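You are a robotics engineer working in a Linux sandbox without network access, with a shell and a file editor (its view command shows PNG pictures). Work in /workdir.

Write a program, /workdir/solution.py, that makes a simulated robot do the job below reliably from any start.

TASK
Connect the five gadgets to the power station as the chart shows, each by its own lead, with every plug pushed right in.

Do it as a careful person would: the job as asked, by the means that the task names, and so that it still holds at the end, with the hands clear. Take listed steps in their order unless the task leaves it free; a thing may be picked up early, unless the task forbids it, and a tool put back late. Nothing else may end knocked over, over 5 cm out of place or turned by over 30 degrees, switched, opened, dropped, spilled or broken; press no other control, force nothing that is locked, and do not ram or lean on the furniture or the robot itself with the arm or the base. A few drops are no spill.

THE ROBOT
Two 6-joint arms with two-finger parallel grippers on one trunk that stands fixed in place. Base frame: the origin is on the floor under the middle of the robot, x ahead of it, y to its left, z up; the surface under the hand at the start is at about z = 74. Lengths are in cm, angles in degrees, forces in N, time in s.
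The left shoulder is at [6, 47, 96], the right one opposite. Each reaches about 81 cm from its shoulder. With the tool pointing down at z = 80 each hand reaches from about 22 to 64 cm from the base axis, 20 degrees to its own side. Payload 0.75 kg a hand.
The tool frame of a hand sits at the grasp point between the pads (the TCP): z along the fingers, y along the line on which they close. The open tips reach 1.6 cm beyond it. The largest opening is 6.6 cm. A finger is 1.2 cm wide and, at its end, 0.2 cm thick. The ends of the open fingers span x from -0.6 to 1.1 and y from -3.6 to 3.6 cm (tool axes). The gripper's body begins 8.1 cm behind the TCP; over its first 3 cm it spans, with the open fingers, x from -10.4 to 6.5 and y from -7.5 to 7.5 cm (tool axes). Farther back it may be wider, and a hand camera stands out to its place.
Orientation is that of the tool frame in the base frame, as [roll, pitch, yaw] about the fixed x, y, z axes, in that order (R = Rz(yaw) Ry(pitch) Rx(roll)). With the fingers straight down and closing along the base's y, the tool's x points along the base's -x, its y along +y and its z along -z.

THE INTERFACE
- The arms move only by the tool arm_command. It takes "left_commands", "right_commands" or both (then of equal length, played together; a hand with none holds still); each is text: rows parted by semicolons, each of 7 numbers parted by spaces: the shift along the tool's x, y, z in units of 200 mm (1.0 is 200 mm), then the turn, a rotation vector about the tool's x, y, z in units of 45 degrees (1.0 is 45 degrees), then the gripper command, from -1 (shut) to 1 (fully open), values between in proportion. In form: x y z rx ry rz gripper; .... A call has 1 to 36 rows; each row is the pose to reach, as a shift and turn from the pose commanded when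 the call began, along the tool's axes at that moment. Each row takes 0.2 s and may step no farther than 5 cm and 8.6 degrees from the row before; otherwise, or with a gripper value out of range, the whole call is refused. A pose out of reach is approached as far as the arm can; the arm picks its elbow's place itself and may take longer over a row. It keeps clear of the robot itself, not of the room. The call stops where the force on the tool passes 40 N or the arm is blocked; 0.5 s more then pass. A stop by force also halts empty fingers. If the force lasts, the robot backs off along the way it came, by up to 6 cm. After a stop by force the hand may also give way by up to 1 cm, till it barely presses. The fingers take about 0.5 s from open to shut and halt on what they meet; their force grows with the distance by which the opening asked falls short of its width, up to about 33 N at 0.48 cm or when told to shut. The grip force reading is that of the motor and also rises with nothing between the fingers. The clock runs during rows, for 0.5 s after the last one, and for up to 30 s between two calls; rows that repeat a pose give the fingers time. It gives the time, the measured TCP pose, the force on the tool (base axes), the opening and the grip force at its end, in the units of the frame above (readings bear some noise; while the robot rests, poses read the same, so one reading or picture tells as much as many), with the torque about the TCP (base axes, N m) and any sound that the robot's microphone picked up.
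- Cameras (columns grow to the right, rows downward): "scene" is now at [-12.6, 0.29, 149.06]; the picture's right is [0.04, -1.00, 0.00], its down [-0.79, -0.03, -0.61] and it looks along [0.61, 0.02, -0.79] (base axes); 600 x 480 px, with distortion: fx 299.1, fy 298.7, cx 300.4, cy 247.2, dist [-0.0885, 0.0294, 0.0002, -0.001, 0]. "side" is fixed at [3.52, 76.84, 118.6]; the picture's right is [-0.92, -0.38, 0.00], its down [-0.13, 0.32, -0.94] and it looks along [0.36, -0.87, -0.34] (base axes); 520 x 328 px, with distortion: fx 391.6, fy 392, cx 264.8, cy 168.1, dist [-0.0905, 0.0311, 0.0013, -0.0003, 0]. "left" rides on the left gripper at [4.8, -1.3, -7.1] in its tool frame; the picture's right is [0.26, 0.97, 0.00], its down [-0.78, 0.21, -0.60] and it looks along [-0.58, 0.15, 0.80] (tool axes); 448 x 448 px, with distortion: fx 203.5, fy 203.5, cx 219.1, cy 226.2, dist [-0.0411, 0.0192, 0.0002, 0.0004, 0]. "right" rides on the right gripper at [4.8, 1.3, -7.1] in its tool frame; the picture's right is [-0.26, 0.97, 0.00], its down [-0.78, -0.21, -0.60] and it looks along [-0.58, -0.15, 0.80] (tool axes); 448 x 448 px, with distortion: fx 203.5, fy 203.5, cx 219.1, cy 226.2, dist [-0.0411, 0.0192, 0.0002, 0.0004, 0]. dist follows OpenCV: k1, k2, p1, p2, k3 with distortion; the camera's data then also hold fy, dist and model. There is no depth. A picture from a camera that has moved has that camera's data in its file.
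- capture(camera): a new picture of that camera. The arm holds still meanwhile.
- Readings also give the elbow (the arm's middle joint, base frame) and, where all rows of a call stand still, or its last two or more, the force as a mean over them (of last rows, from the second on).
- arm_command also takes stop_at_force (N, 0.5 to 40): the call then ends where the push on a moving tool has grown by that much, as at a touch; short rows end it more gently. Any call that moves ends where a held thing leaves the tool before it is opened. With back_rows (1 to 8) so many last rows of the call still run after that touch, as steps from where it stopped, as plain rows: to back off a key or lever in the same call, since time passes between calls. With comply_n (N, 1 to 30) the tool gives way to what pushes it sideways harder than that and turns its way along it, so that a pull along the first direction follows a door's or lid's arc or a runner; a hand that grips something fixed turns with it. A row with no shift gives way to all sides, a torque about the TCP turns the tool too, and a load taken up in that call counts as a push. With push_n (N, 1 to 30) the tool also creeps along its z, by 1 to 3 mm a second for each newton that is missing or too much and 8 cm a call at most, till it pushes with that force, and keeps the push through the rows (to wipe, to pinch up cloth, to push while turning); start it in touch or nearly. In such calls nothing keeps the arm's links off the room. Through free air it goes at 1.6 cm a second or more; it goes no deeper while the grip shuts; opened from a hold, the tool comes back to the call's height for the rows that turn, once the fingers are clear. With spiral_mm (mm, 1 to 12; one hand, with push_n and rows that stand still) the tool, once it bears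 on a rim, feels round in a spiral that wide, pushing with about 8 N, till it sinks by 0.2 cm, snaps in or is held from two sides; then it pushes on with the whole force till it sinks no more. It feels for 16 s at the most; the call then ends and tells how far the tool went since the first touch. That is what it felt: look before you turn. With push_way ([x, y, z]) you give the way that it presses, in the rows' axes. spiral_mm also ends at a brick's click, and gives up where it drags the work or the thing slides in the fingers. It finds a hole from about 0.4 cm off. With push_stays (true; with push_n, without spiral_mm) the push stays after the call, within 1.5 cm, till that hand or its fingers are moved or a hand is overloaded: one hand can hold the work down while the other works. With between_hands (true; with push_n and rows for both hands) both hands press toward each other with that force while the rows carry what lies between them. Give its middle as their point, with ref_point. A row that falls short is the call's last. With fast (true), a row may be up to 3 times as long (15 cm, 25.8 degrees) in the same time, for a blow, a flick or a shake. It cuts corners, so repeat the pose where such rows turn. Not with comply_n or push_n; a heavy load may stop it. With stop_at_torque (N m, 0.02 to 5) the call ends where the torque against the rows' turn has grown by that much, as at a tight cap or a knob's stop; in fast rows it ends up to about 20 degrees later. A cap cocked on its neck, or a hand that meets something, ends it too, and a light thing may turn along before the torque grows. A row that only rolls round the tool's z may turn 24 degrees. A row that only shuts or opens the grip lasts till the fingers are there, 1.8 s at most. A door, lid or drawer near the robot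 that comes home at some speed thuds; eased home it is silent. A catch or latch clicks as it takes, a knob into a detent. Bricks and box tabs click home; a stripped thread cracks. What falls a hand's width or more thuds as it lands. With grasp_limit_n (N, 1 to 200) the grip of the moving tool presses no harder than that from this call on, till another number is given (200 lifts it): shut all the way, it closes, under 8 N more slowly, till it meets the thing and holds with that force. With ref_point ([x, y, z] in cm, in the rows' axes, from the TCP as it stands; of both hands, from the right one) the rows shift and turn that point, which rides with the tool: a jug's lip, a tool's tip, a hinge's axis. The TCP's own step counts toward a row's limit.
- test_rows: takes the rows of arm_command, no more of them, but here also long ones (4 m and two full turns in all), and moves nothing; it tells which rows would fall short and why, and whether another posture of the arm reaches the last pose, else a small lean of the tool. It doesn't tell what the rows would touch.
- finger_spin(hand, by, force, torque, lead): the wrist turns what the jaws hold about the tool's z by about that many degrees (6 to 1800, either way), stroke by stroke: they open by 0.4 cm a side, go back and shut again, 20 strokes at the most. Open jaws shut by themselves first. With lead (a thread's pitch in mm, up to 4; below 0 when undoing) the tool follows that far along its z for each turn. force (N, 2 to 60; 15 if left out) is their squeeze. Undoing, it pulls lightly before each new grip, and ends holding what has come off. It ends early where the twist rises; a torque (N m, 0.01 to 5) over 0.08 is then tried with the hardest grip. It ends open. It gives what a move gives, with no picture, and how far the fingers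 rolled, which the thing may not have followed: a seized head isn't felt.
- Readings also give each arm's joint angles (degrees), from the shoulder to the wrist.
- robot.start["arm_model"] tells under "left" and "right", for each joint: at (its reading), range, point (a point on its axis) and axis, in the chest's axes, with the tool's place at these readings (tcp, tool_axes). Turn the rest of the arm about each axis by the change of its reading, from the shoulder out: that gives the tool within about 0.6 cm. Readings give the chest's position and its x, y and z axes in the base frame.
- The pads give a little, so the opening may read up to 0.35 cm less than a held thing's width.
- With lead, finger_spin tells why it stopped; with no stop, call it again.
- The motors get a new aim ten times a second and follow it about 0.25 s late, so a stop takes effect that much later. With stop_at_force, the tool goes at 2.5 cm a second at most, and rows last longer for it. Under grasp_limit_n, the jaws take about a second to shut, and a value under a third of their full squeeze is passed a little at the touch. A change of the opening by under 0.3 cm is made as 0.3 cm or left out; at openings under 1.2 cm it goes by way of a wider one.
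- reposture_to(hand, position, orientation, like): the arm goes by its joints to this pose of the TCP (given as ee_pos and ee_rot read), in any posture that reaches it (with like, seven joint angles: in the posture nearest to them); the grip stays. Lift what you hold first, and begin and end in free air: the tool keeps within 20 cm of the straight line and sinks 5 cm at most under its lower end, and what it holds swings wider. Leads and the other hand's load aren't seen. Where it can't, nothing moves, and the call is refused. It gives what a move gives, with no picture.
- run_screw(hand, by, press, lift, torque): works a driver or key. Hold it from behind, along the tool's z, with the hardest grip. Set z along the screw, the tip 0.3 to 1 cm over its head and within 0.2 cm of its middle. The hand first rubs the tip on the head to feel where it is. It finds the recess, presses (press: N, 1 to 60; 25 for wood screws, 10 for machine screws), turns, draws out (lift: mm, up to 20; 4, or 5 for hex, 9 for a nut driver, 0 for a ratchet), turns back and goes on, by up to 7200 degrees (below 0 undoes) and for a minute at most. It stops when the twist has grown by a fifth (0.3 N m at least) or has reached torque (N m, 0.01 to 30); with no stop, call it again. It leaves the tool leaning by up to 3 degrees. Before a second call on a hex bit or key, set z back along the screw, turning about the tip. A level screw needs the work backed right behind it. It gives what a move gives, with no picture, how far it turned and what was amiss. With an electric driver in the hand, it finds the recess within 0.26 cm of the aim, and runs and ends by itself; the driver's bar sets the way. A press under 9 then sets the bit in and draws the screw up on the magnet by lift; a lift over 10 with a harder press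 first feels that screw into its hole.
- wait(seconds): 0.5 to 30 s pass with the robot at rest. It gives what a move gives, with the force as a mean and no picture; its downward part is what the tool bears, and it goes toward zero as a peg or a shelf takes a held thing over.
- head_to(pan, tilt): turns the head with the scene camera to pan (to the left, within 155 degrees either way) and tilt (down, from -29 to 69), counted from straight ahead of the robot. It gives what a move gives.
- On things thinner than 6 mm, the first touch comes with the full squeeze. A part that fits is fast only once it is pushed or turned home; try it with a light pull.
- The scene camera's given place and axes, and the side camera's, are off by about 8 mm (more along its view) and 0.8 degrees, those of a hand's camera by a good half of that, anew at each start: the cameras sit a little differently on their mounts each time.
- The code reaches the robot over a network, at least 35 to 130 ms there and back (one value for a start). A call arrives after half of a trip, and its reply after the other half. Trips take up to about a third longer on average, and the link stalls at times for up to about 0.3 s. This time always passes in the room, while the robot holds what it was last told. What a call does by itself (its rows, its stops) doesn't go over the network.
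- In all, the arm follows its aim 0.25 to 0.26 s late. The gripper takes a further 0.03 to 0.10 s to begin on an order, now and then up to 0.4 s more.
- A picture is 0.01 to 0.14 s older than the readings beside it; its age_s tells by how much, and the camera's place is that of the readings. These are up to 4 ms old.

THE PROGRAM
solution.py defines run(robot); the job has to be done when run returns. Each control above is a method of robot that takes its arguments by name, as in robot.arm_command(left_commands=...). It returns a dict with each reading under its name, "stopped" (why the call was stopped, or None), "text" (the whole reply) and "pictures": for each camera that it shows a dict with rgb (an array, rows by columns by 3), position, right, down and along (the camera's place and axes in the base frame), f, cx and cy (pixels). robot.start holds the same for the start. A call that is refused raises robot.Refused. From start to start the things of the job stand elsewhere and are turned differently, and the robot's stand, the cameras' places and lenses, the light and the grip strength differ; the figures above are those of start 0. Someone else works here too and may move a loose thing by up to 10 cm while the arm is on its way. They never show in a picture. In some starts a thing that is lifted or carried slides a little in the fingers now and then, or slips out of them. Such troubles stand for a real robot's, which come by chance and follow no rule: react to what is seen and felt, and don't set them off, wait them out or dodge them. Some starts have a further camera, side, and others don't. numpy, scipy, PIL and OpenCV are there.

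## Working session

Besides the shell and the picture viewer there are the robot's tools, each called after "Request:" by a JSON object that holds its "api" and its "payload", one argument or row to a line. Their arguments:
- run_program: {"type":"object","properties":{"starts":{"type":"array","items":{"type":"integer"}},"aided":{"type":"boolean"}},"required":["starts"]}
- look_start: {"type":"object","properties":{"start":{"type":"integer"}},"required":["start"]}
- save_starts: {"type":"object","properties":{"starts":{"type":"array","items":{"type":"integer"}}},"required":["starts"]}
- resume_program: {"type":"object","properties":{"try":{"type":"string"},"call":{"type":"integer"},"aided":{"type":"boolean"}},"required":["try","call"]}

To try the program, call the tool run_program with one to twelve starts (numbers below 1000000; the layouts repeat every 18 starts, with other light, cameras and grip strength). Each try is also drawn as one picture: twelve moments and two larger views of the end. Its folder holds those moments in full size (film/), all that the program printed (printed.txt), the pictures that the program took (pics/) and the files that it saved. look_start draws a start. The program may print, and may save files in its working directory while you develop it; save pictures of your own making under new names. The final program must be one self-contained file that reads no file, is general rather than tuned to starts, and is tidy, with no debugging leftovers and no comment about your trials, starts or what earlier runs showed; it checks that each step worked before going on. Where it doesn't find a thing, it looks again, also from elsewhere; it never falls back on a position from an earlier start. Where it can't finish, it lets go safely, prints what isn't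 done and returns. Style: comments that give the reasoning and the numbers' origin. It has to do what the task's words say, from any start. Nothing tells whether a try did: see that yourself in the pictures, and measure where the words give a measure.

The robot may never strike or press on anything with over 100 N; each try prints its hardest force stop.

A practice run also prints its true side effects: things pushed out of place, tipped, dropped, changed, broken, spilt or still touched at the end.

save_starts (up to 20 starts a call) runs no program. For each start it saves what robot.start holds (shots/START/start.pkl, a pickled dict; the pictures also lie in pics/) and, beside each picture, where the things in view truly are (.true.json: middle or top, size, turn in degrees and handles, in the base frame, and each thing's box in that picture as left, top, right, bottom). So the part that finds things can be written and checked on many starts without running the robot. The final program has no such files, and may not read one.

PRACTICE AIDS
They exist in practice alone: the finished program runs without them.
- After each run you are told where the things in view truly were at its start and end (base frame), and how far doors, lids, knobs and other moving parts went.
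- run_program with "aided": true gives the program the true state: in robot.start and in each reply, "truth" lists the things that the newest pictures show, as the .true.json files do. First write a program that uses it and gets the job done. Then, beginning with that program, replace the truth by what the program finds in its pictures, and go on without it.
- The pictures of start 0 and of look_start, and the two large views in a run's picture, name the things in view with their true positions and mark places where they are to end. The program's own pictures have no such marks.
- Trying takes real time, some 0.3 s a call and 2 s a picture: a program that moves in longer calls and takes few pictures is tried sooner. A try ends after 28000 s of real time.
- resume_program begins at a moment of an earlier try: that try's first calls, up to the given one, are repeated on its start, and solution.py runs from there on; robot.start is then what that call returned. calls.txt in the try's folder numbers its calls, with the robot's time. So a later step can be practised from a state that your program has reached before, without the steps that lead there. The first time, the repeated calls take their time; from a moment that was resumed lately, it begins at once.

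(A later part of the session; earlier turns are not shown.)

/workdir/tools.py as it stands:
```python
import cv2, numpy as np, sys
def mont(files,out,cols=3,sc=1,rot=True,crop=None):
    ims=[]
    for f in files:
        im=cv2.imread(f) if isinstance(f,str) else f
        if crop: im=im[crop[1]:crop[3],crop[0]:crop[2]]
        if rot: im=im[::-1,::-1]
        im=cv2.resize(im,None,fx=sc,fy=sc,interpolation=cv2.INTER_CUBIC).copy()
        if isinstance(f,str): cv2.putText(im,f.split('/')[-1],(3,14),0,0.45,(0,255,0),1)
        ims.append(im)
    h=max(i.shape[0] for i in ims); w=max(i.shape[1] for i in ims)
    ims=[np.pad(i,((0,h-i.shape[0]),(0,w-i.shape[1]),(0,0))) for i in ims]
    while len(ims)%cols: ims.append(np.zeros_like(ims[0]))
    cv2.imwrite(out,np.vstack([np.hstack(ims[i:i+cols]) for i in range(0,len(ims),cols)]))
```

View /workdir/tmp/a.png

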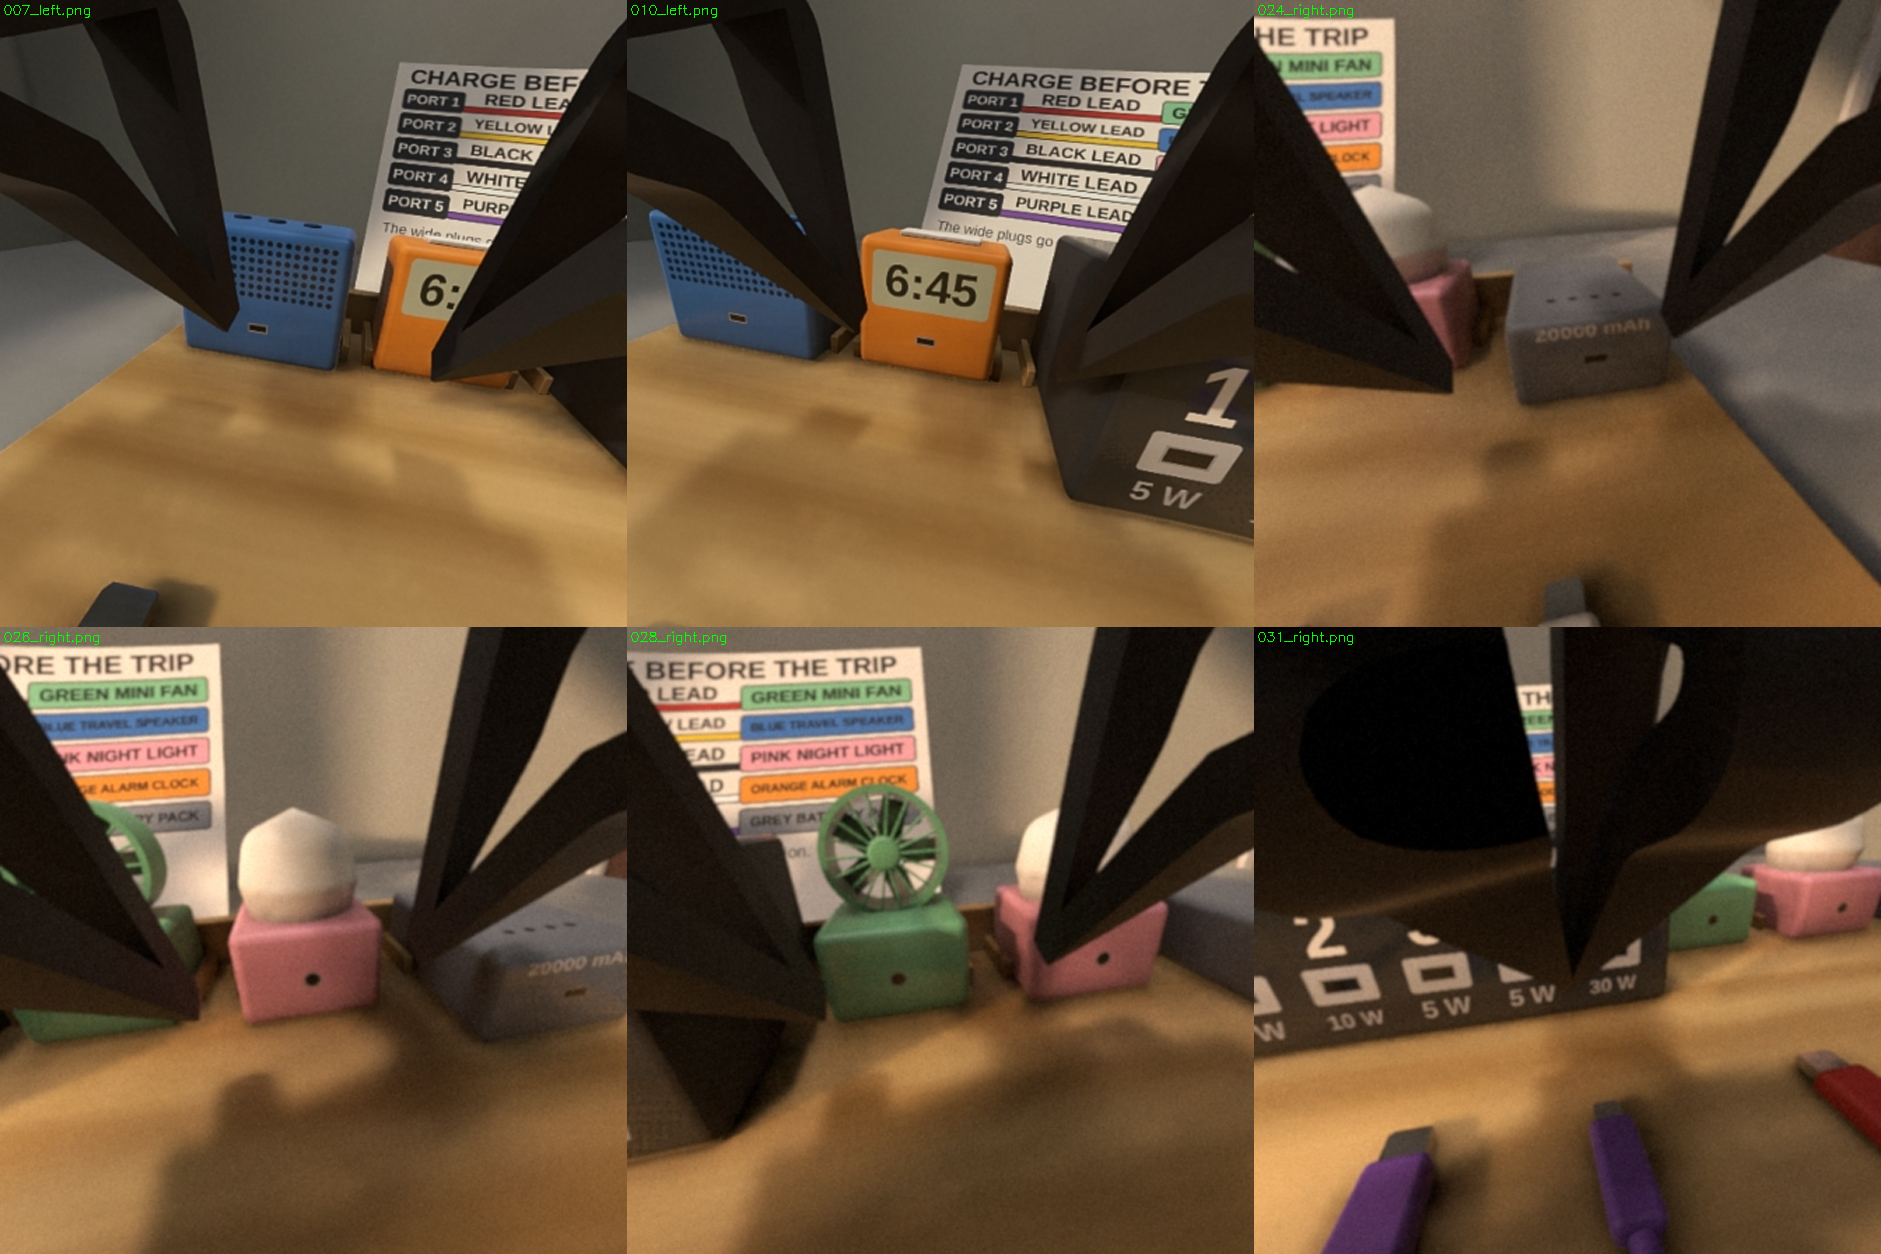

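```bash
cd /workdir; cat > dev.py <<'EOF'
import numpy as np, time, pickle, os
from scipy.spatial.transform import Rotation as Rot
np.set_printoptions(precision=2,suppress=True,linewidth=160)
def RM(rpy): return Rot.from_euler('xyz', rpy, degrees=True).as_matrix()
DOWN = np.diag([-1.,1.,-1.])
def tilt(a, yaw=0, roll=0):
    return Rot.from_euler('z', yaw, degrees=True).as_matrix() @Rot.from_euler('x', roll, degrees=True).as_matrix() @ Rot.from_euler('y', -a, degrees=True).as_matrix() @ DOWN
LOG=[]
def cap(robot,c,tag=''):
    o=robot.capture(camera=c); LOG.append((c,tag,dict(o))); return o
def truth(o,name):
    for x in o.get('truth',[]):
        if x['name']==name: return x
def save(): pickle.dump(LOG,open('log.pkl','wb'))
class Arm:
    def __init__(s, robot, h):
        s.r=robot; s.h=h; s.o=robot.start
        s.sync(); s.g=s.o[h+'_finger_gap']/3.3-1
    def sync(s):
        s.p=s.mp; s.R=s.mR
    @property
    def mp(s): return np.array(s.o[s.h+'_ee_pos'])
    @property
    def mR(s): return RM(s.o[s.h+'_ee_rot'])
    def go(s,p=None,R=None,g=None,step=3.,hold=1,quiet=False,**kw):
        p=s.p if p is None else np.array(p,float)
        R=s.R if R is None else R; g=s.g if g is None else g
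        g=float(np.clip(g,-1,1))
        d=s.R.T@(p-s.p); w=Rot.from_matrix(s.R.T@R).as_rotvec(degrees=True)
        n=max(1,int(np.ceil(max(np.linalg.norm(d)/step,np.linalg.norm(w)/7))))
        rows=[np.r_[d*min(1,(i+1)/n)/20,w*min(1,(i+1)/n)/45,g] for i in range(n+hold)]
        o=s.r.arm_command(**{s.h+'_commands':';'.join(' '.join('%.5f'%v for v in r) for r in rows)},**kw)
        s.o=o; s.p=p; s.R=R; s.g=g
        if o['stopped'] and 'now the measured' in o['stopped']: s.sync()
        if not quiet:
            print(s.h,'go',p,'->',o[s.h+'_ee_pos'],o[s.h+'_ee_rot'],'F',o[s.h+'_wrist_force'],o[s.h+'_finger_gap'],o[s.h+'_grip_force'],o['stopped'] or '')
            for l in o['text'].split('\n'):
                if not l.startswith(('time','left','right','chest','head')): print('     TXT',l)
        return o
    def settle(s,p,R,n=4,tol=0.05):
        p=np.array(p,float)
        s.go(p,R,quiet=True)
        for i in range(n):
            e=p-s.mp; w=Rot.from_matrix(R@s.mR.T).as_rotvec()
            if np.linalg.norm(e)<tol: break
            s.go(s.p+e,Rot.from_rotvec(w).as_matrix()@s.R,quiet=True)
        print(s.h,'settle',p,'->',s.mp,s.o[s.h+'_ee_rot'],'cmd',s.p,i)
EOF
cat > solution.py <<'EOF'
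import sys; sys.path.insert(0,'/workdir')
from dev import *
def run(robot):
    L=Arm(robot,'left'); R=Arm(robot,'right')
    L.go([30,30,100],tilt(0)); R.go([30,-40,100],tilt(0))
    o=robot.test_rows(left_commands='0 -2.5 0 0 0 0 1'); print(o['text'], [k for k in o])
    L.go([38,25,86],tilt(30),g=-0.1); cap(robot,'left')
    for ax in (1,2,0):
        for d in [0.1]*6+[-0.1]*8:
            p=L.p.copy(); p[ax]+=d; L.go(p,quiet=True); print(ax,L.p,L.mp,L.o['left_ee_rot'],L.o['left_wrist_force'])
    L.settle([37,27.9,80],tilt(30)); cap(robot,'left')
    L.settle([37,27.9,78],tilt(30)); cap(robot,'left'); cap(robot,'side')
    L.go(L.p+[0,0,-3],step=0.2,stop_at_force=6); cap(robot,'left')
    L.go(g=-1,hold=3); o=cap(robot,'left'); print(truth(o,'yellow wide plug'))
    L.go(L.p+[0,0,4]); o=cap(robot,'left'); print(truth(o,'yellow wide plug'))
    L.go([36,4.7,82]); L.go([38,4.7,79]); o=cap(robot,'left'); print(truth(o,'yellow wide plug'))
    L.go([40,4.7,79]); o=cap(robot,'left'); print(truth(o,'yellow wide plug'))
    R.go([38,-8,84],tilt(30,40),g=1);  cap(robot,'right')
    save()
EOF
```

```text
(no output)
```

Request:
{"api": "run_program", "payload": {
  "starts": [0],
  "aided": true
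}}

```text
start 0: the program ran to its end; ended at 72 s after 73 calls; force stops 0; side effects: none; picture: runs/004_start0/film.png
truly, at the start (base frame, cm): red charging lead middle [27.2, -15.5, 75.1]; red wide plug middle [38.6, -12.6, 75.3], turned -90.0 degrees; red small plug middle [38.6, -18.4, 75.5], turned -90.0 degrees; yellow charging lead middle [27.2, 25.0, 75.1]; yellow wide plug middle [38.6, 27.9, 75.3], turned -90.0 degrees; yellow small plug middle [38.5, 22.1, 75.3], turned -90.0 degrees; black charging lead middle [27.2, 11.5, 75.1]; black wide plug middle [38.6, 14.4, 75.3], turned -90.0 degrees; black small plug middle [38.6, 8.6, 75.5], turned -90.0 degrees; white charging lead middle [27.2, -29.0, 75.1]; white wide plug middle [38.6, -26.1, 75.3], turned -90.0 degrees; white small plug middle [38.5, -31.9, 75.3], turned -90.0 degrees; purple charging lead middle [27.2, -2.0, 75.1]; purple wide plug middle [38.6, 0.9, 75.3], turned -90.0 degrees; purple small plug middle [38.5, -4.9, 75.3], turned -90.0 degrees; charging board middle [37.7, -2.0, 76.0], turned -90.0 degrees
truly, at the end (base frame, cm): red charging lead middle [27.2, -15.5, 75.1]; red wide plug middle [38.6, -12.6, 75.3], turned -90.0 degrees; red small plug middle [38.6, -18.4, 75.5], turned -90.0 degrees; yellow charging lead middle [27.4, 24.8, 75.1]; yellow wide plug middle [39.1, 27.0, 75.3], turned -94.0 degrees; yellow small plug middle [38.5, 22.1, 75.3], turned -90.0 degrees; black charging lead middle [27.2, 11.5, 75.1]; black wide plug middle [38.6, 14.4, 75.3], turned -90.0 degrees; black small plug middle [38.6, 8.6, 75.5], turned -90.0 degrees; white charging lead middle [27.2, -29.0, 75.1]; white wide plug middle [38.6, -26.1, 75.3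], turned -90.0 degrees; white small plug middle [38.5, -31.9, 75.3], turned -90.0 degrees; purple charging lead middle [27.2, -2.0, 75.1]; purple wide plug middle [38.6, 0.9, 75.3], turned -90.0 degrees; purple small plug middle [38.5, -4.9, 75.3], turned -90.0 degrees; charging board middle [37.7, -2.0, 76.0], turned -90.0 degrees
] [38.4  24.88 85.93] [-179.4, 29.9, -179.6] [-9.5, 7.7, 1.9]
0 [38.5 24.8 85.8] [38.44 24.86 85.95] [-179.4, 30.0, -179.6] [-7.3, 6.5, 1.7]
0 [38.4 24.8 85.8] [38.41 24.81 85.97] [-179.3, 30.0, -179.5] [-2.5, 3.6, 1.1]
0 [38.3 24.8 85.8] [38.39 24.76 85.98] [-179.2, 30.1, -179.5] [1.5, -0.9, 3.1]
0 [38.2 24.8 85.8] [38.3  24.66 85.98] [-179.2, 30.0, -179.7] [2.9, -1.5, 0.4]
0 [38.1 24.8 85.8] [38.25 24.56 85.98] [-179.1, 30.1, -179.5] [4.2, -3.6, 0.9]
0 [38.  24.8 85.8] [38.23 24.57 85.97] [-179.1, 30.1, -179.5] [3.4, -2.2, 0.4]
0 [37.9 24.8 85.8] [38.15 24.51 85.95] [-179.0, 30.1, -179.5] [3.8, -1.2, 2.1]
0 [37.8 24.8 85.8] [38.04 24.47 85.9 ] [-179.1, 30.0, -179.7] [7.3, -5.7, -1.2]
left settle [37.  27.9 80. ] -> [36.89 28.05 79.74] [179.5, 29.6, 179.7] cmd [36.82 28.4  80.01] 3
left settle [37.  27.9 78. ] -> [36.97 27.87 77.88] [-179.8, 29.9, -179.6] cmd [36.74 28.44 77.82] 3
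left go [36.74 28.44 74.82] -> [37.02, 27.87, 77.32] [-179.8, 30.2, -179.9] F [-0.5, -0.1, -3.1] 2.97 0.1 stopped in row 7 (left hand): the force on the tool changed by as much as was asked; the commanded pose now lies on the row's line, as far along as the tool got
     TXT stopped in row 7 (left hand): the force on the tool changed by as much as was asked; the commanded pose now lies on the row's line, as far along as the tool got
left go [36.74 28.44 74.82] -> [37.1, 27.9, 77.36] [-179.5, 30.3, -179.1] F [0.3, -1.0, -0.5] 0.0 25.5 
{'name': 'yellow wide plug', 'centre': [39.1, 27.0, 75.3], 'size': [1.7, 0.9, 4.4], 'yaw': -94.0, 'tilt': 90, 'foot_top_z': [74.9, 75.8]}
left go [36.74 28.44 78.82] -> [36.87, 27.97, 81.12] [-179.7, 29.9, -179.2] F [6.7, -4.7, -8.4] 0.0 25.4 
{'name': 'yellow wide plug', 'centre': [39.1, 27.0, 75.3], 'size': [1.7, 0.9, 4.4], 'yaw': -94.0, 'tilt': 90, 'foot_top_z': [74.9, 75.8]}
left go [36.   4.7 82. ] -> [36.11, 4.55, 85.19] [-179.5, 30.7, -179.0] F [-8.0, 18.0, 0.5] 0.0 26.1 
left go [38.   4.7 79. ] -> [37.99, 4.48, 82.16] [-179.9, 30.5, -179.0] F [-8.7, 14.4, 3.7] 0.0 25.6 
{'name': 'yellow wide plug', 'centre': [39.1, 27.0, 75.3], 'size': [1.7, 0.9, 4.4], 'yaw': -94.0, 'tilt': 90, 'foot_top_z': [74.9, 75.8]}
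left go [40.   4.7 79. ] -> [40.08, 4.5, 82.17] [-180.0, 30.6, -179.2] F [-9.1, 16.6, 3.4] 0.0 26.0 
{'name': 'yellow wide plug', 'centre': [39.1, 27.0, 75.3], 'size': [1.7, 0.9, 4.4], 'yaw': -94.0, 'tilt': 90, 'foot_top_z': [74.9, 75.8]}
right go [38. -8. 84.] -> [38.19, -8.65, 84.1] [-179.3, 29.3, -140.7] F [-8.1, -17.9, 7.6] 6.51 0.1
```

```bash
cd /workdir; head -50 runs/004_start0/printed.txt | cut -c1-300; python3 -c "
from tools import *
import glob
f=sorted(glob.glob('runs/004_start0/pics/*.png'))[4:]
print(f)
mont([x for x in f if 'side' not in x][:6],'tmp/a.png',3,1.2)
"
```

```text
left go [ 30.  30. 100.] -> [30.1, 29.92, 99.82] [-179.9, -0.4, -179.9] F [11.0, -8.8, 4.5] 6.61 0.0 
right go [ 30. -40. 100.] -> [30.11, -39.92, 99.67] [179.9, -0.7, 180.0] F [11.9, 3.6, 3.2] 6.61 0.0 
left hand would fall short: row 1 (row 1: the arm is stretched; short by 17.0 cm and 0.0 degrees; no clear posture reaches the last pose from here) ['stopped', 'text', 'left hand would fall short', 'truth', 'pictures']
left go [38. 25. 86.] -> [38.25, 24.66, 86.66] [-178.8, 30.5, -179.1] F [2.4, -2.7, 6.1] 3.01 0.1 
1 [38.  25.1 86. ] [38.12 24.76 86.49] [-178.9, 30.4, -179.5] [2.5, -4.6, 5.2]
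1 [38.  25.2 86. ] [38.09 24.77 86.46] [-178.9, 30.4, -179.5] [1.2, -3.0, 1.1]
1 [38.  25.3 86. ] [38.17 24.87 86.43] [-178.9, 30.4, -179.4] [1.5, -3.9, 4.9]
1 [38.  25.4 86. ] [38.16 24.96 86.4 ] [-178.9, 30.3, -179.4] [2.8, -6.4, 2.2]
1 [38.  25.5 86. ] [38.09 25.06 86.28] [-179.1, 30.2, -179.5] [4.5, -6.8, 3.2]
1 [38.  25.6 86. ] [38.17 25.23 86.25] [-179.2, 30.1, -179.5] [4.3, -6.5, 1.3]
1 [38.  25.5 86. ] [38.15 25.25 86.23] [-179.2, 30.1, -179.5] [3.5, -4.0, 1.3]
1 [38.  25.4 86. ] [38.14 25.26 86.22] [-179.2, 30.1, -179.5] [3.7, -1.5, 1.7]
1 [38.  25.3 86. ] [38.12 25.23 86.22] [-179.2, 30.1, -179.6] [-4.6, 5.5, 1.1]
1 [38.  25.2 86. ] [38.07 25.12 86.22] [-179.2, 30.1, -179.7] [-4.4, 5.3, -0.4]
1 [38.  25.1 86. ] [38.05 25.07 86.2 ] [-179.1, 30.1, -179.5] [-6.9, 8.1, 2.8]
1 [38. 25. 86.] [38.02 24.99 86.23] [-179.1, 30.1, -179.5] [-8.2, 11.1, 0.2]
1 [38.  24.9 86. ] [38.03 24.96 86.22] [-179.1, 30.1, -179.5] [-6.4, 8.9, 2.0]
1 [38.  24.8 86. ] [37.98 24.88 86.13] [-179.2, 30.0, -179.7] [-7.7, 10.5, 1.6]
2 [38.  24.8 86.1] [37.96 24.87 86.14] [-179.2, 30.0, -179.7] [-5.5, 8.3, -0.6]
2 [38.  24.8 86.2] [37.95 24.86 86.15] [-179.3, 29.9, -179.7] [-7.5, 8.9, -1.2]
2 [38.  24.8 86.3] [37.91 24.92 86.13] [-179.6, 29.6, -179.7] [-6.4, 7.7, -3.6]
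2 [38.  24.8 86.4] [37.89 24.94 86.14] [-179.7, 29.5, -179.7] [-5.3, 7.3, -3.8]
2 [38.  24.8 86.5] [37.88 24.95 86.15] [-179.8, 29.4, -179.8] [-3.3, 5.6, -5.1]
2 [38.  24.8 86.6] [37.83 24.89 86.21] [-179.9, 29.4, -179.8] [-0.7, 2.5, -6.3]
2 [38.  24.8 86.5] [37.87 24.87 86.25] [-179.9, 29.5, -179.9] [-0.1, 1.2, -2.4]
2 [38.  24.8 86.4] [37.89 24.81 86.29] [-179.7, 29.7, -179.7] [-0.4, 1.0, -0.4]
2 [38.  24.8 86.3] [37.89 24.79 86.3 ] [-179.7, 29.7, -179.7] [0.0, -0.5, 0.1]
2 [38.  24.8 86.2] [37.91 24.76 86.31] [-179.7, 29.8, -179.7] [-0.3, -0.3, 1.6]
2 [38.  24.8 86.1] [37.99 24.68 86.36] [-179.4, 30.0, -179.6] [-2.8, 1.9, 2.8]
2 [38.  24.8 86. ] [38.08 24.61 86.38] [-179.1, 30.3, -179.6] [0.2, -1.3, 4.3]
2 [38.  24.8 85.9] [38.11 24.59 86.39] [-179.0, 30.4, -179.5] [1.4, -2.4, 4.1]
2 [38.  24.8 85.8] [38.12 24.57 86.38] [-178.9, 30.5, -179.4] [-1.3, -1.6, 6.8]
0 [38.1 24.8 85.8] [38.09 24.57 86.26] [-179.0, 30.3, -179.5] [-2.8, 1.2, 4.6]
0 [38.2 24.8 85.8] [38.18 24.68 86.16] [-179.1, 30.2, -179.4] [-6.4, 3.7, 3.6]
0 [38.3 24.8 85.8] [38.17 24.66 86.16] [-179.1, 30.2, -179.5] [-6.6, 6.4, 2.8]
0 [38.4 24.8 85.8] [38.18 24.65 86.13] [-179.2, 30.1, -179.6] [-8.5, 7.3, 2.2]
0 [38.5 24.8 85.8] [38.34 24.87 86.04] [-179.4, 30.0, -179.6] [-10.3, 8.0, 2.8]
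0 [38.6 24.8 85.8] [38.4  24.88 85.93] [-179.4, 29.9, -179.6] [-9.5, 7.7, 1.9]
0 [38.5 24.8 85.8] [38.44 24.86 85.95] [-179.4, 30.0, -179.6] [-7.3, 6.5, 1.7]
0 [38.4 24.8 85.8] [38.41 24.81 85.97] [-179.3, 30.0, -179.5] [-2.5, 3.6, 1.1]
0 [38.3 24.8 85.8] [38.39 24.76 85.98] [-179.2, 30.1, -179.5] [1.5, -0.9, 3.1]
0 [38.2 24.8 85.8] [38.3  24.66 85.98] [-179.2, 30.0, -179.7] [2.9, -1.5, 0.4]
0 [38.1 24.8 85.8] [38.25 24.56 85.98] [-179.1, 30.1, -179.5] [4.2, -3.6, 0.9]
0 [38.  24.8 85.8] [38.23 24.57 85.97] [-179.1, 30.1, -179.5] [3.4, -2.2, 0.4]
0 [37.9 24.8 85.8] [38.15 24.51 85.95] [-179.0, 30.1, -179.5] [3.8, -1.2, 2.1]
0 [37.8 24.8 85.8] [38.04 24.47 85.9 ] [-179.1, 30.0, -179.7] [7.3, -5.7, -1.2]
left settle [37.  27.9 80. ] -> [36.89 28.05 79.74] [179.5, 29.6, 179.7] cmd [36.82 28.4  80.01] 3
left settle [37.  27.9 78. ] -> [36.97 27.87 77.88] [-179.8, 29.9, -179.6] cmd [36.74 28.44 77.82] 3
left go [36.74 28.44 74.82] -> [37.02, 27.87, 77.32] [-179.8, 30.2, -179.9] F [-0.5, -0.1, -3.1] 2.97 0.1 stopped in row 7 (left hand): the force on the tool changed by as much as was asked; the commanded pose now lies on the row's line, as far along as the tool got
     TXT stopped in row 7 (left hand): the force on the tool changed by as much as was asked; the commanded pose now lies on the row's line, as far along as the tool got
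['runs/004_start0/pics/006_left.png', 'runs/004_start0/pics/062_left.png', 'runs/004_start0/pics/069_left.png', 'runs/004_start0/pics/070_side.png', 'runs/004_start0/pics/072_left.png', 'runs/004_start0/pics/074_left.png', 'runs/004_start0/pics/077_left.png', 'runs/004_start0/pics/080_left.png', 'runs/004_start0/pics/082_left.png', 'runs/004_start0/pics/085_right.png']
```

View /workdir/tmp/a.png

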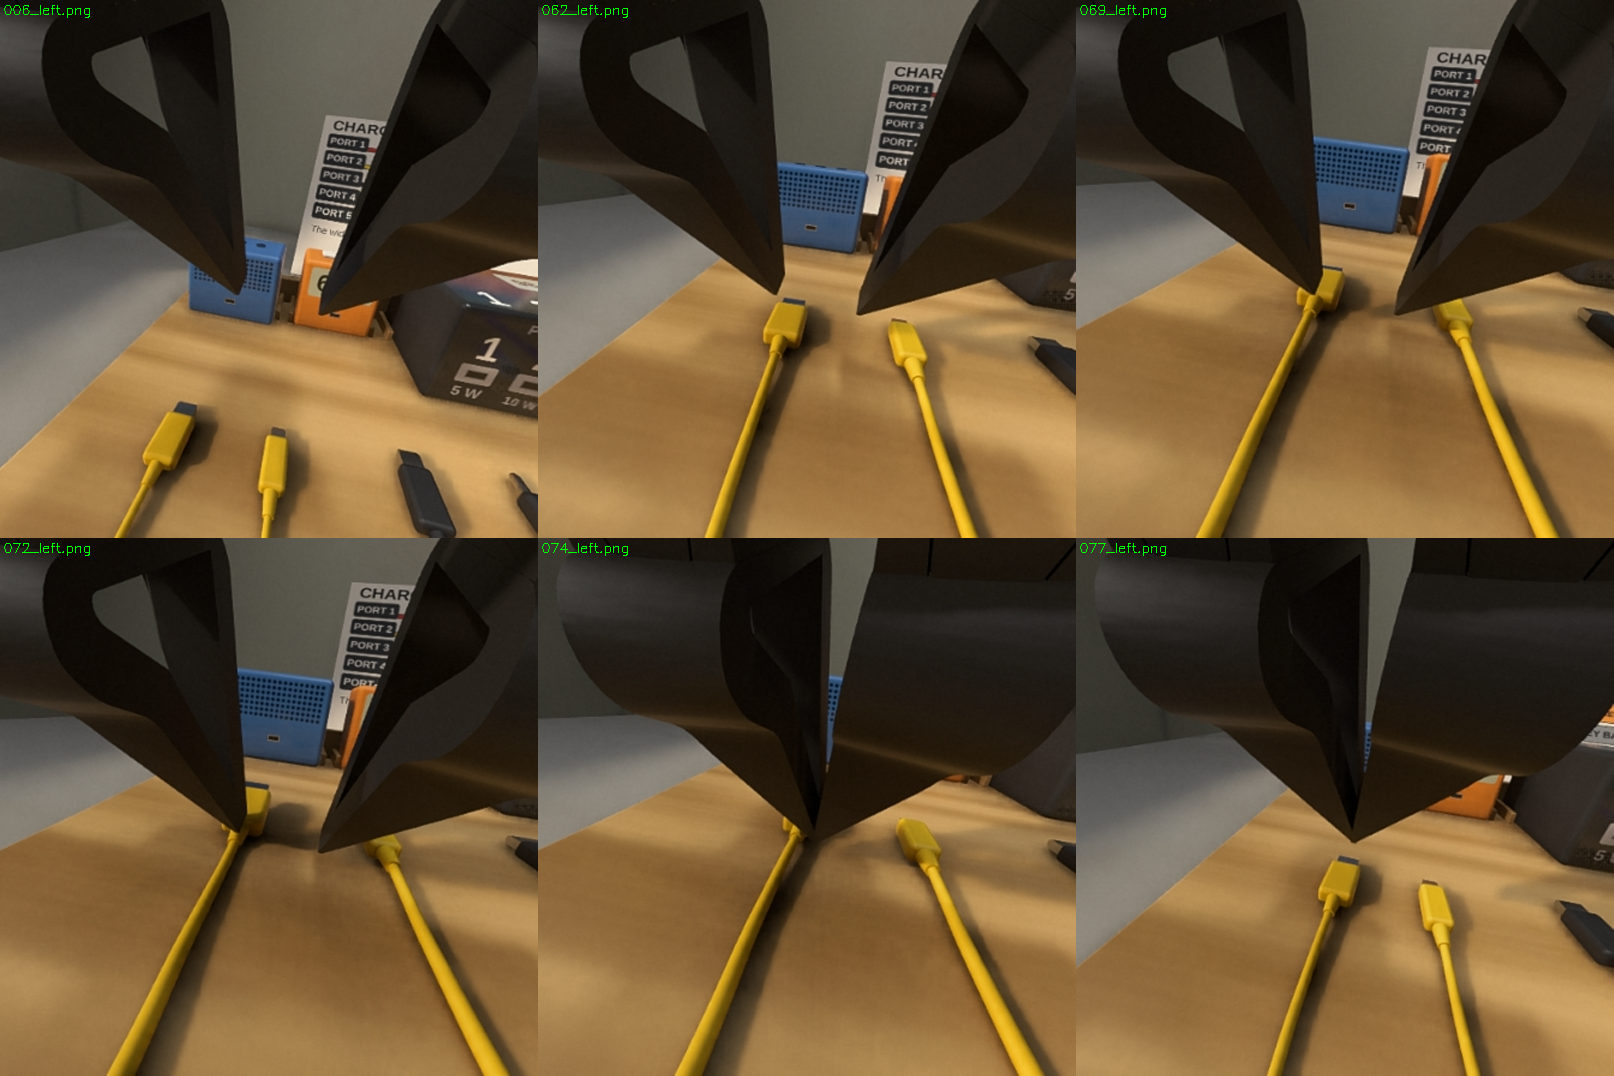

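```bash
cd /workdir; cat > gt.py <<'EOF'
import numpy as np, pickle, json, itertools
from scipy.optimize import least_squares
from scipy.spatial.transform import Rotation as Rot
np.set_printoptions(precision=2,suppress=True,linewidth=160)
def camR(p): 
    R=np.array([p['right'],p['down'],p['along']],float).T
    u,s,v=np.linalg.svd(R); return u@v
def proj(p,X,R=None,t=None):
    R=camR(p) if R is None else R; t=np.array(p['position']) if t is None else t
    c=(np.atleast_2d(X)-t)@R; x=c[:,0]/c[:,2]; y=c[:,1]/c[:,2]
    k1,k2,p1,p2,k3=p['dist']; r2=x*x+y*y; d=1+k1*r2+k2*r2*r2
    xd=x*d+2*p1*x*y+p2*(r2+2*x*x); yd=y*d+p1*(r2+2*y*y)+2*p2*x*y
    return np.c_[p['f']*xd+p['cx'],p['fy']*yd+p['cy']]
def corners(x):
    s=x['size']
    if x['tilt']==90: d=np.array([s[2],s[0],s[1]])
    else: d=np.array([s[1],s[0],s[2]])
    R=Rot.from_euler('z',x['yaw']+90,degrees=True).as_matrix()
    return np.array(x['centre'])+(np.array(list(itertools.product((-.5,.5),repeat=3)))*d)@R.T
def fit(p,T,verbose=False):
    H,W=p['rgb'].shape[:2]
    T=[x for x in T if 'box' in x and 'size' in x and 'board' not in x['name'] and min(x['box'])>0 and x['box'][2]<W and x['box'][3]<H]
    if len(T)<3: return None
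    R0=camR(p); t0=np.array(p['position'])
    def res(v):
        R=Rot.from_rotvec(v[:3]).as_matrix()@R0; t=t0+v[3:]
        r=[]
        for x in T:
            u=proj(p,corners(x),R,t); r+=list(np.r_[u.min(0),u.max(0)]-x['box'])
        return np.array(r)
    s=least_squares(res,np.zeros(6),loss='soft_l1')
    if verbose:
        for x,r in zip(T,res(s.x).reshape(-1,4)): print('   ',x['name'],r)
    return Rot.from_rotvec(s.x[:3]).as_matrix()@R0,t0+s.x[3:],np.degrees(s.x[:3]),s.x[3:],np.sqrt(np.mean(res(s.x)**2)),len(T)
if __name__=='__main__':
    for s in range(18):
        d=pickle.load(open(f'shots/{s}/start.pkl','rb'))
        for c in ('left','right'):
            T=json.load(open(f'shots/{s}/pics/000_{c}.true.json'))['things']
            r=fit(d['pictures'][c],T,s==0 and c=='left')
            if r: print(s,c,r[2],r[3],'%.2f'%r[4],r[5])
    for c,tag,o in pickle.load(open('runs/004_start0/log.pkl','rb')):
        r=fit(o['pictures'][c],o['truth'])
        if r: print(c,r[2],r[3],'%.2f'%r[4],r[5])
EOF
python3 gt.py
```

```text
    red wide plug [-0.72 -0.03  4.54  0.08]
    red small plug [-1.16 -0.73  6.88  1.48]
    yellow wide plug [-3.37 -1.01  1.57 -0.34]
    yellow small plug [-4.01  0.01  0.83  0.15]
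    black wide plug [-3.11  0.88  0.29  0.59]
    black small plug [-1.76 -0.67  0.72  1.78]
    purple wide plug [-0.01 -0.12  0.34 -0.31]
    purple small plug [-0.41 -0.83  1.32  0.31]
0 left [ -0.3  -19.13  -2.01] [-10.42   0.49  -6.08] 1.98 8
0 right [-4.45 17.6   2.9 ] [14.6   0.3   0.74] 0.97 7
1 left [-2.77 15.56 -1.98] [ 9.92 -0.4   4.53] 1.92 10
1 right [  0.84 -12.1   -3.74] [-7.37  0.35 -3.  ] 1.93 8
2 left [-0.41 22.85 -3.7 ] [13.85  0.47  4.19] 1.21 8
2 right [-0.37 16.   -0.67] [9.53 0.26 2.04] 1.20 8
3 left [ -0.61 -15.52  -2.66] [-11.32   0.82  -7.94] 3.47 6
3 right [-0.59  7.82 -6.14] [ 2.9  -0.34  1.92] 2.78 8
4 left [  1.85 -20.97  -3.93] [-9.22  0.05 -5.8 ] 4.02 6
4 right [-0.2  19.68  2.01] [16.77  0.64  5.74] 2.18 8
5 left [ -1.98 -16.29  -1.49] [-8.17 -0.55 -3.93] 4.26 8
5 right [ 2.86 13.23 -0.36] [9.11 1.08 2.39] 1.40 8
6 left [ 1.7  19.58 -2.21] [11.29 -0.14  2.14] 1.67 7
6 right [  3.28 -13.36  -4.39] [-10.41   1.35  -5.37] 3.05 8
7 left [-0.93 -3.01  0.02] [-0.8  -0.26  0.83] 1.86 8
7 right [-1.49 -1.11 -1.35] [-0.92  0.4   0.38] 2.21 10
8 left [-1.4 16.8 -1.4] [10.29  0.04  2.94] 1.63 8
8 right [  0.63 -14.33  -3.29] [-8.86 -0.53 -4.39] 2.37 7
9 left [ 0.07 16.44 -0.46] [ 7.68 -0.78  2.44] 1.59 7
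9 right [-1.02 13.99 -1.89] [13.56  0.67  1.73] 1.18 9
10 left [ 0.99 18.57  0.14] [11.66 -0.69  1.67] 1.54 7
10 right [ 0.68 -3.71 -2.75] [-2.31  1.06  0.79] 2.74 7
11 left [ 1.11 17.18 -1.56] [12.76 -1.03  3.85] 1.39 8
11 right [-3.56  0.72 -0.8 ] [0.72 1.31 1.25] 2.31 7
12 left [  0.35 -20.22  -0.26] [-9.66 -0.8  -5.71] 5.64 7
12 right [-0.62 20.91  0.91] [12.79  0.23  1.62] 1.25 7
13 left [ -0.4  -12.94   1.18] [-10.02   0.04  -4.43] 1.47 8
13 right [ -0.97 -16.19  -1.35] [-8.37  0.18 -5.29] 2.56 8
14 left [1.62 1.34 0.25] [-0.31 -1.28  2.45] 1.65 7
14 right [-2.94 24.29  3.65] [14.99 -0.23  0.83] 1.28 7
15 left [ 2.55 16.45 -0.41] [10.89 -0.43  2.57] 1.86 7
15 right [-1.22 17.59  1.11] [12.57 -0.03  3.45] 1.14 9
16 left [  0.96 -16.32   2.04] [-10.04  -0.18  -7.39] 2.04 7
16 right [  3.64 -13.42  -1.14] [-10.39  -1.18  -5.33] 1.70 8
17 left [ -0.73 -20.15   0.31] [-12.69   0.33  -9.2 ] 1.94 7
17 right [-1.14 -2.39  1.64] [-2.43  0.59  0.75] 2.17 8
```

```bash
cd /workdir; cat > solution.py <<'EOF'
import sys; sys.path.insert(0,'/workdir')
from dev import *
def run(robot):
    L=Arm(robot,'left'); R=Arm(robot,'right')
    R.go([30,-40,100],tilt(0))
    L.go([38,25,86],tilt(20),g=-0.1)
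    L.settle([38,29.1,80],tilt(20)); cap(robot,'left')
    L.settle([38,29.1,77.3],tilt(20)); cap(robot,'left')
    L.settle([38,29.1,76.6],tilt(20)); cap(robot,'left')
    L.go(g=-1,hold=3); o=cap(robot,'left'); print(truth(o,'yellow wide plug'))
    L.go(L.p+[0,0,4]); o=cap(robot,'left'); print(truth(o,'yellow wide plug'))
    L.go([36,5.7,82]); L.go([38,5.7,79]); o=cap(robot,'left'); print(truth(o,'yellow wide plug'))
    L.settle([40.5,5.7,78.6],tilt(20)); o=cap(robot,'left'); print(truth(o,'yellow wide plug'))
    R.go([40,-4,84],tilt(20,60),g=1);  cap(robot,'right')
    save()
EOF
```

```text
(no output)
```

Request:
{"api": "run_program", "payload": {
  "starts": [0],
  "aided": true
}}

```text
start 0: the program ran to its end; ended at 36 s after 35 calls; force stops 0; side effects: ch yellow a is still touched; picture: runs/005_start0/film.png
truly, at the start (base frame, cm): red charging lead middle [27.2, -15.5, 75.1]; red wide plug middle [38.6, -12.6, 75.3], turned -90.0 degrees; red small plug middle [38.6, -18.4, 75.5], turned -90.0 degrees; yellow charging lead middle [27.2, 25.0, 75.1]; yellow wide plug middle [38.6, 27.9, 75.3], turned -90.0 degrees; yellow small plug middle [38.5, 22.1, 75.3], turned -90.0 degrees; black charging lead middle [27.2, 11.5, 75.1]; black wide plug middle [38.6, 14.4, 75.3], turned -90.0 degrees; black small plug middle [38.6, 8.6, 75.5], turned -90.0 degrees; white charging lead middle [27.2, -29.0, 75.1]; white wide plug middle [38.6, -26.1, 75.3], turned -90.0 degrees; white small plug middle [38.5, -31.9, 75.3], turned -90.0 degrees; purple charging lead middle [27.2, -2.0, 75.1]; purple wide plug middle [38.6, 0.9, 75.3], turned -90.0 degrees; purple small plug middle [38.5, -4.9, 75.3], turned -90.0 degrees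; charging board middle [37.7, -2.0, 76.0], turned -90.0 degrees
truly, at the end (base frame, cm): red charging lead middle [27.2, -15.5, 75.1]; red wide plug middle [38.6, -12.6, 75.3], turned -90.0 degrees; red small plug middle [38.6, -18.4, 75.5], turned -90.0 degrees; yellow charging lead middle [30.1, 12.6, 76.8]; yellow wide plug middle [41.6, 5.9, 76.8], turned -94.0 degrees; yellow small plug middle [38.7, 20.6, 75.5], turned 113.0 degrees; black charging lead middle [27.2, 10.8, 75.1]; black wide plug middle [38.6, 14.4, 75.3], turned -88.0 degrees; black small plug middle [38.6, 8.6, 75.5], turned -90.0 degrees; white charging lead middle [27.2, -29.0, 75.1]; white wide plug middle [38.6, -26.1, 75.3], turned -90.0 degrees; white small plug middle [38.5, -31.9, 75.3], turned -90.0 degrees; purple charging lead middle [27.2, -2.0, 75.1]; purple wide plug middle [38.6, 0.9, 75.3], turned -90.0 degrees; purple small plug middle [38.5, -4.9, 75.3], turned -90.0 degrees; charging board middle [37.7, -2.0, 76.0], turned -90.0 degrees
right go [ 30. -40. 100.] -> [30.12, -39.78, 99.78] [179.9, -0.5, 180.0] F [12.3, 5.5, 3.6] 6.61 0.0 
left go [38. 25. 86.] -> [38.02, 24.72, 86.72] [-178.8, 20.4, -179.6] F [2.1, -2.7, 6.5] 3.01 0.0 
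left settle [38.  29.1 80. ] -> [37.76 29.15 79.86] [179.8, 19.4, 179.8] cmd [37.91 29.22 79.7 ] 3
left settle [38.  29.1 77.3] -> [37.9  29.11 77.2 ] [-179.9, 20.0, -179.6] cmd [37.53 29.58 76.76] 3
left settle [38.  29.1 76.6] -> [38.24 29.   76.71] [-179.7, 20.4, -179.6] cmd [37.48 29.68 76.03] 3
left go [37.48 29.68 76.03] -> [38.16, 28.88, 76.7] [-179.6, 20.3, -180.0] F [3.3, -3.0, 5.3] 1.57 32.7 
{'name': 'yellow wide plug', 'centre': [38.6, 27.5, 75.5], 'size': [1.7, 0.9, 4.4], 'yaw': -95.0, 'tilt': 92, 'foot_top_z': [75.0, 76.0]}
left go [37.48 29.68 80.03] -> [37.53, 29.41, 79.43] [179.0, 18.6, 179.5] F [8.6, -5.6, -10.5] 1.57 32.6 
{'name': 'yellow wide plug', 'centre': [38.1, 28.2, 78.3], 'size': [1.7, 0.9, 4.4], 'yaw': -95.0, 'tilt': 91, 'foot_top_z': [77.8, 78.8]}
left go [36.   5.7 82. ] -> [36.1, 5.77, 82.29] [178.8, 19.3, 179.3] F [-9.1, 17.6, 1.5] 1.57 32.6 
left go [38.   5.7 79. ] -> [37.9, 5.64, 79.58] [178.7, 19.0, 179.6] F [-9.9, 14.4, 4.5] 1.57 33.2 
{'name': 'yellow wide plug', 'centre': [38.4, 4.5, 78.5], 'size': [1.7, 0.9, 4.4], 'yaw': -94.0, 'tilt': 92, 'foot_top_z': [77.9, 79.0]}
left settle [40.5  5.7 78.6] -> [40.48  5.93 78.36] [179.5, 20.0, 179.9] cmd [40.35  6.12 78.18] 3
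{'name': 'yellow wide plug', 'centre': [41.0, 4.7, 77.3], 'size': [1.7, 0.9, 4.4], 'yaw': -94.0, 'tilt': 93, 'foot_top_z': [76.7, 77.9]}
right go [40. -4. 84.] -> [40.72, -4.94, 84.47] [-179.1, 19.7, -119.4] F [-12.3, -22.8, 6.6] 6.54 0.1
```

```bash
cd /workdir; head -50 runs/005_start0/printed.txt | cut -c1-200; python3 -c "
from tools import *
import glob
f=sorted(glob.glob('runs/005_start0/pics/*.png'))[4:]
mont(f[2:],'tmp/a.png',3,1.3)
"
```

```text
right go [ 30. -40. 100.] -> [30.12, -39.78, 99.78] [179.9, -0.5, 180.0] F [12.3, 5.5, 3.6] 6.61 0.0 
left go [38. 25. 86.] -> [38.02, 24.72, 86.72] [-178.8, 20.4, -179.6] F [2.1, -2.7, 6.5] 3.01 0.0 
left settle [38.  29.1 80. ] -> [37.76 29.15 79.86] [179.8, 19.4, 179.8] cmd [37.91 29.22 79.7 ] 3
left settle [38.  29.1 77.3] -> [37.9  29.11 77.2 ] [-179.9, 20.0, -179.6] cmd [37.53 29.58 76.76] 3
left settle [38.  29.1 76.6] -> [38.24 29.   76.71] [-179.7, 20.4, -179.6] cmd [37.48 29.68 76.03] 3
left go [37.48 29.68 76.03] -> [38.16, 28.88, 76.7] [-179.6, 20.3, -180.0] F [3.3, -3.0, 5.3] 1.57 32.7 
{'name': 'yellow wide plug', 'centre': [38.6, 27.5, 75.5], 'size': [1.7, 0.9, 4.4], 'yaw': -95.0, 'tilt': 92, 'foot_top_z': [75.0, 76.0]}
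left go [37.48 29.68 80.03] -> [37.53, 29.41, 79.43] [179.0, 18.6, 179.5] F [8.6, -5.6, -10.5] 1.57 32.6 
{'name': 'yellow wide plug', 'centre': [38.1, 28.2, 78.3], 'size': [1.7, 0.9, 4.4], 'yaw': -95.0, 'tilt': 91, 'foot_top_z': [77.8, 78.8]}
left go [36.   5.7 82. ] -> [36.1, 5.77, 82.29] [178.8, 19.3, 179.3] F [-9.1, 17.6, 1.5] 1.57 32.6 
left go [38.   5.7 79. ] -> [37.9, 5.64, 79.58] [178.7, 19.0, 179.6] F [-9.9, 14.4, 4.5] 1.57 33.2 
{'name': 'yellow wide plug', 'centre': [38.4, 4.5, 78.5], 'size': [1.7, 0.9, 4.4], 'yaw': -94.0, 'tilt': 92, 'foot_top_z': [77.9, 79.0]}
left settle [40.5  5.7 78.6] -> [40.48  5.93 78.36] [179.5, 20.0, 179.9] cmd [40.35  6.12 78.18] 3
{'name': 'yellow wide plug', 'centre': [41.0, 4.7, 77.3], 'size': [1.7, 0.9, 4.4], 'yaw': -94.0, 'tilt': 93, 'foot_top_z': [76.7, 77.9]}
right go [40. -4. 84.] -> [40.72, -4.94, 84.47] [-179.1, 19.7, -119.4] F [-12.3, -22.8, 6.6] 6.54 0.1 
```

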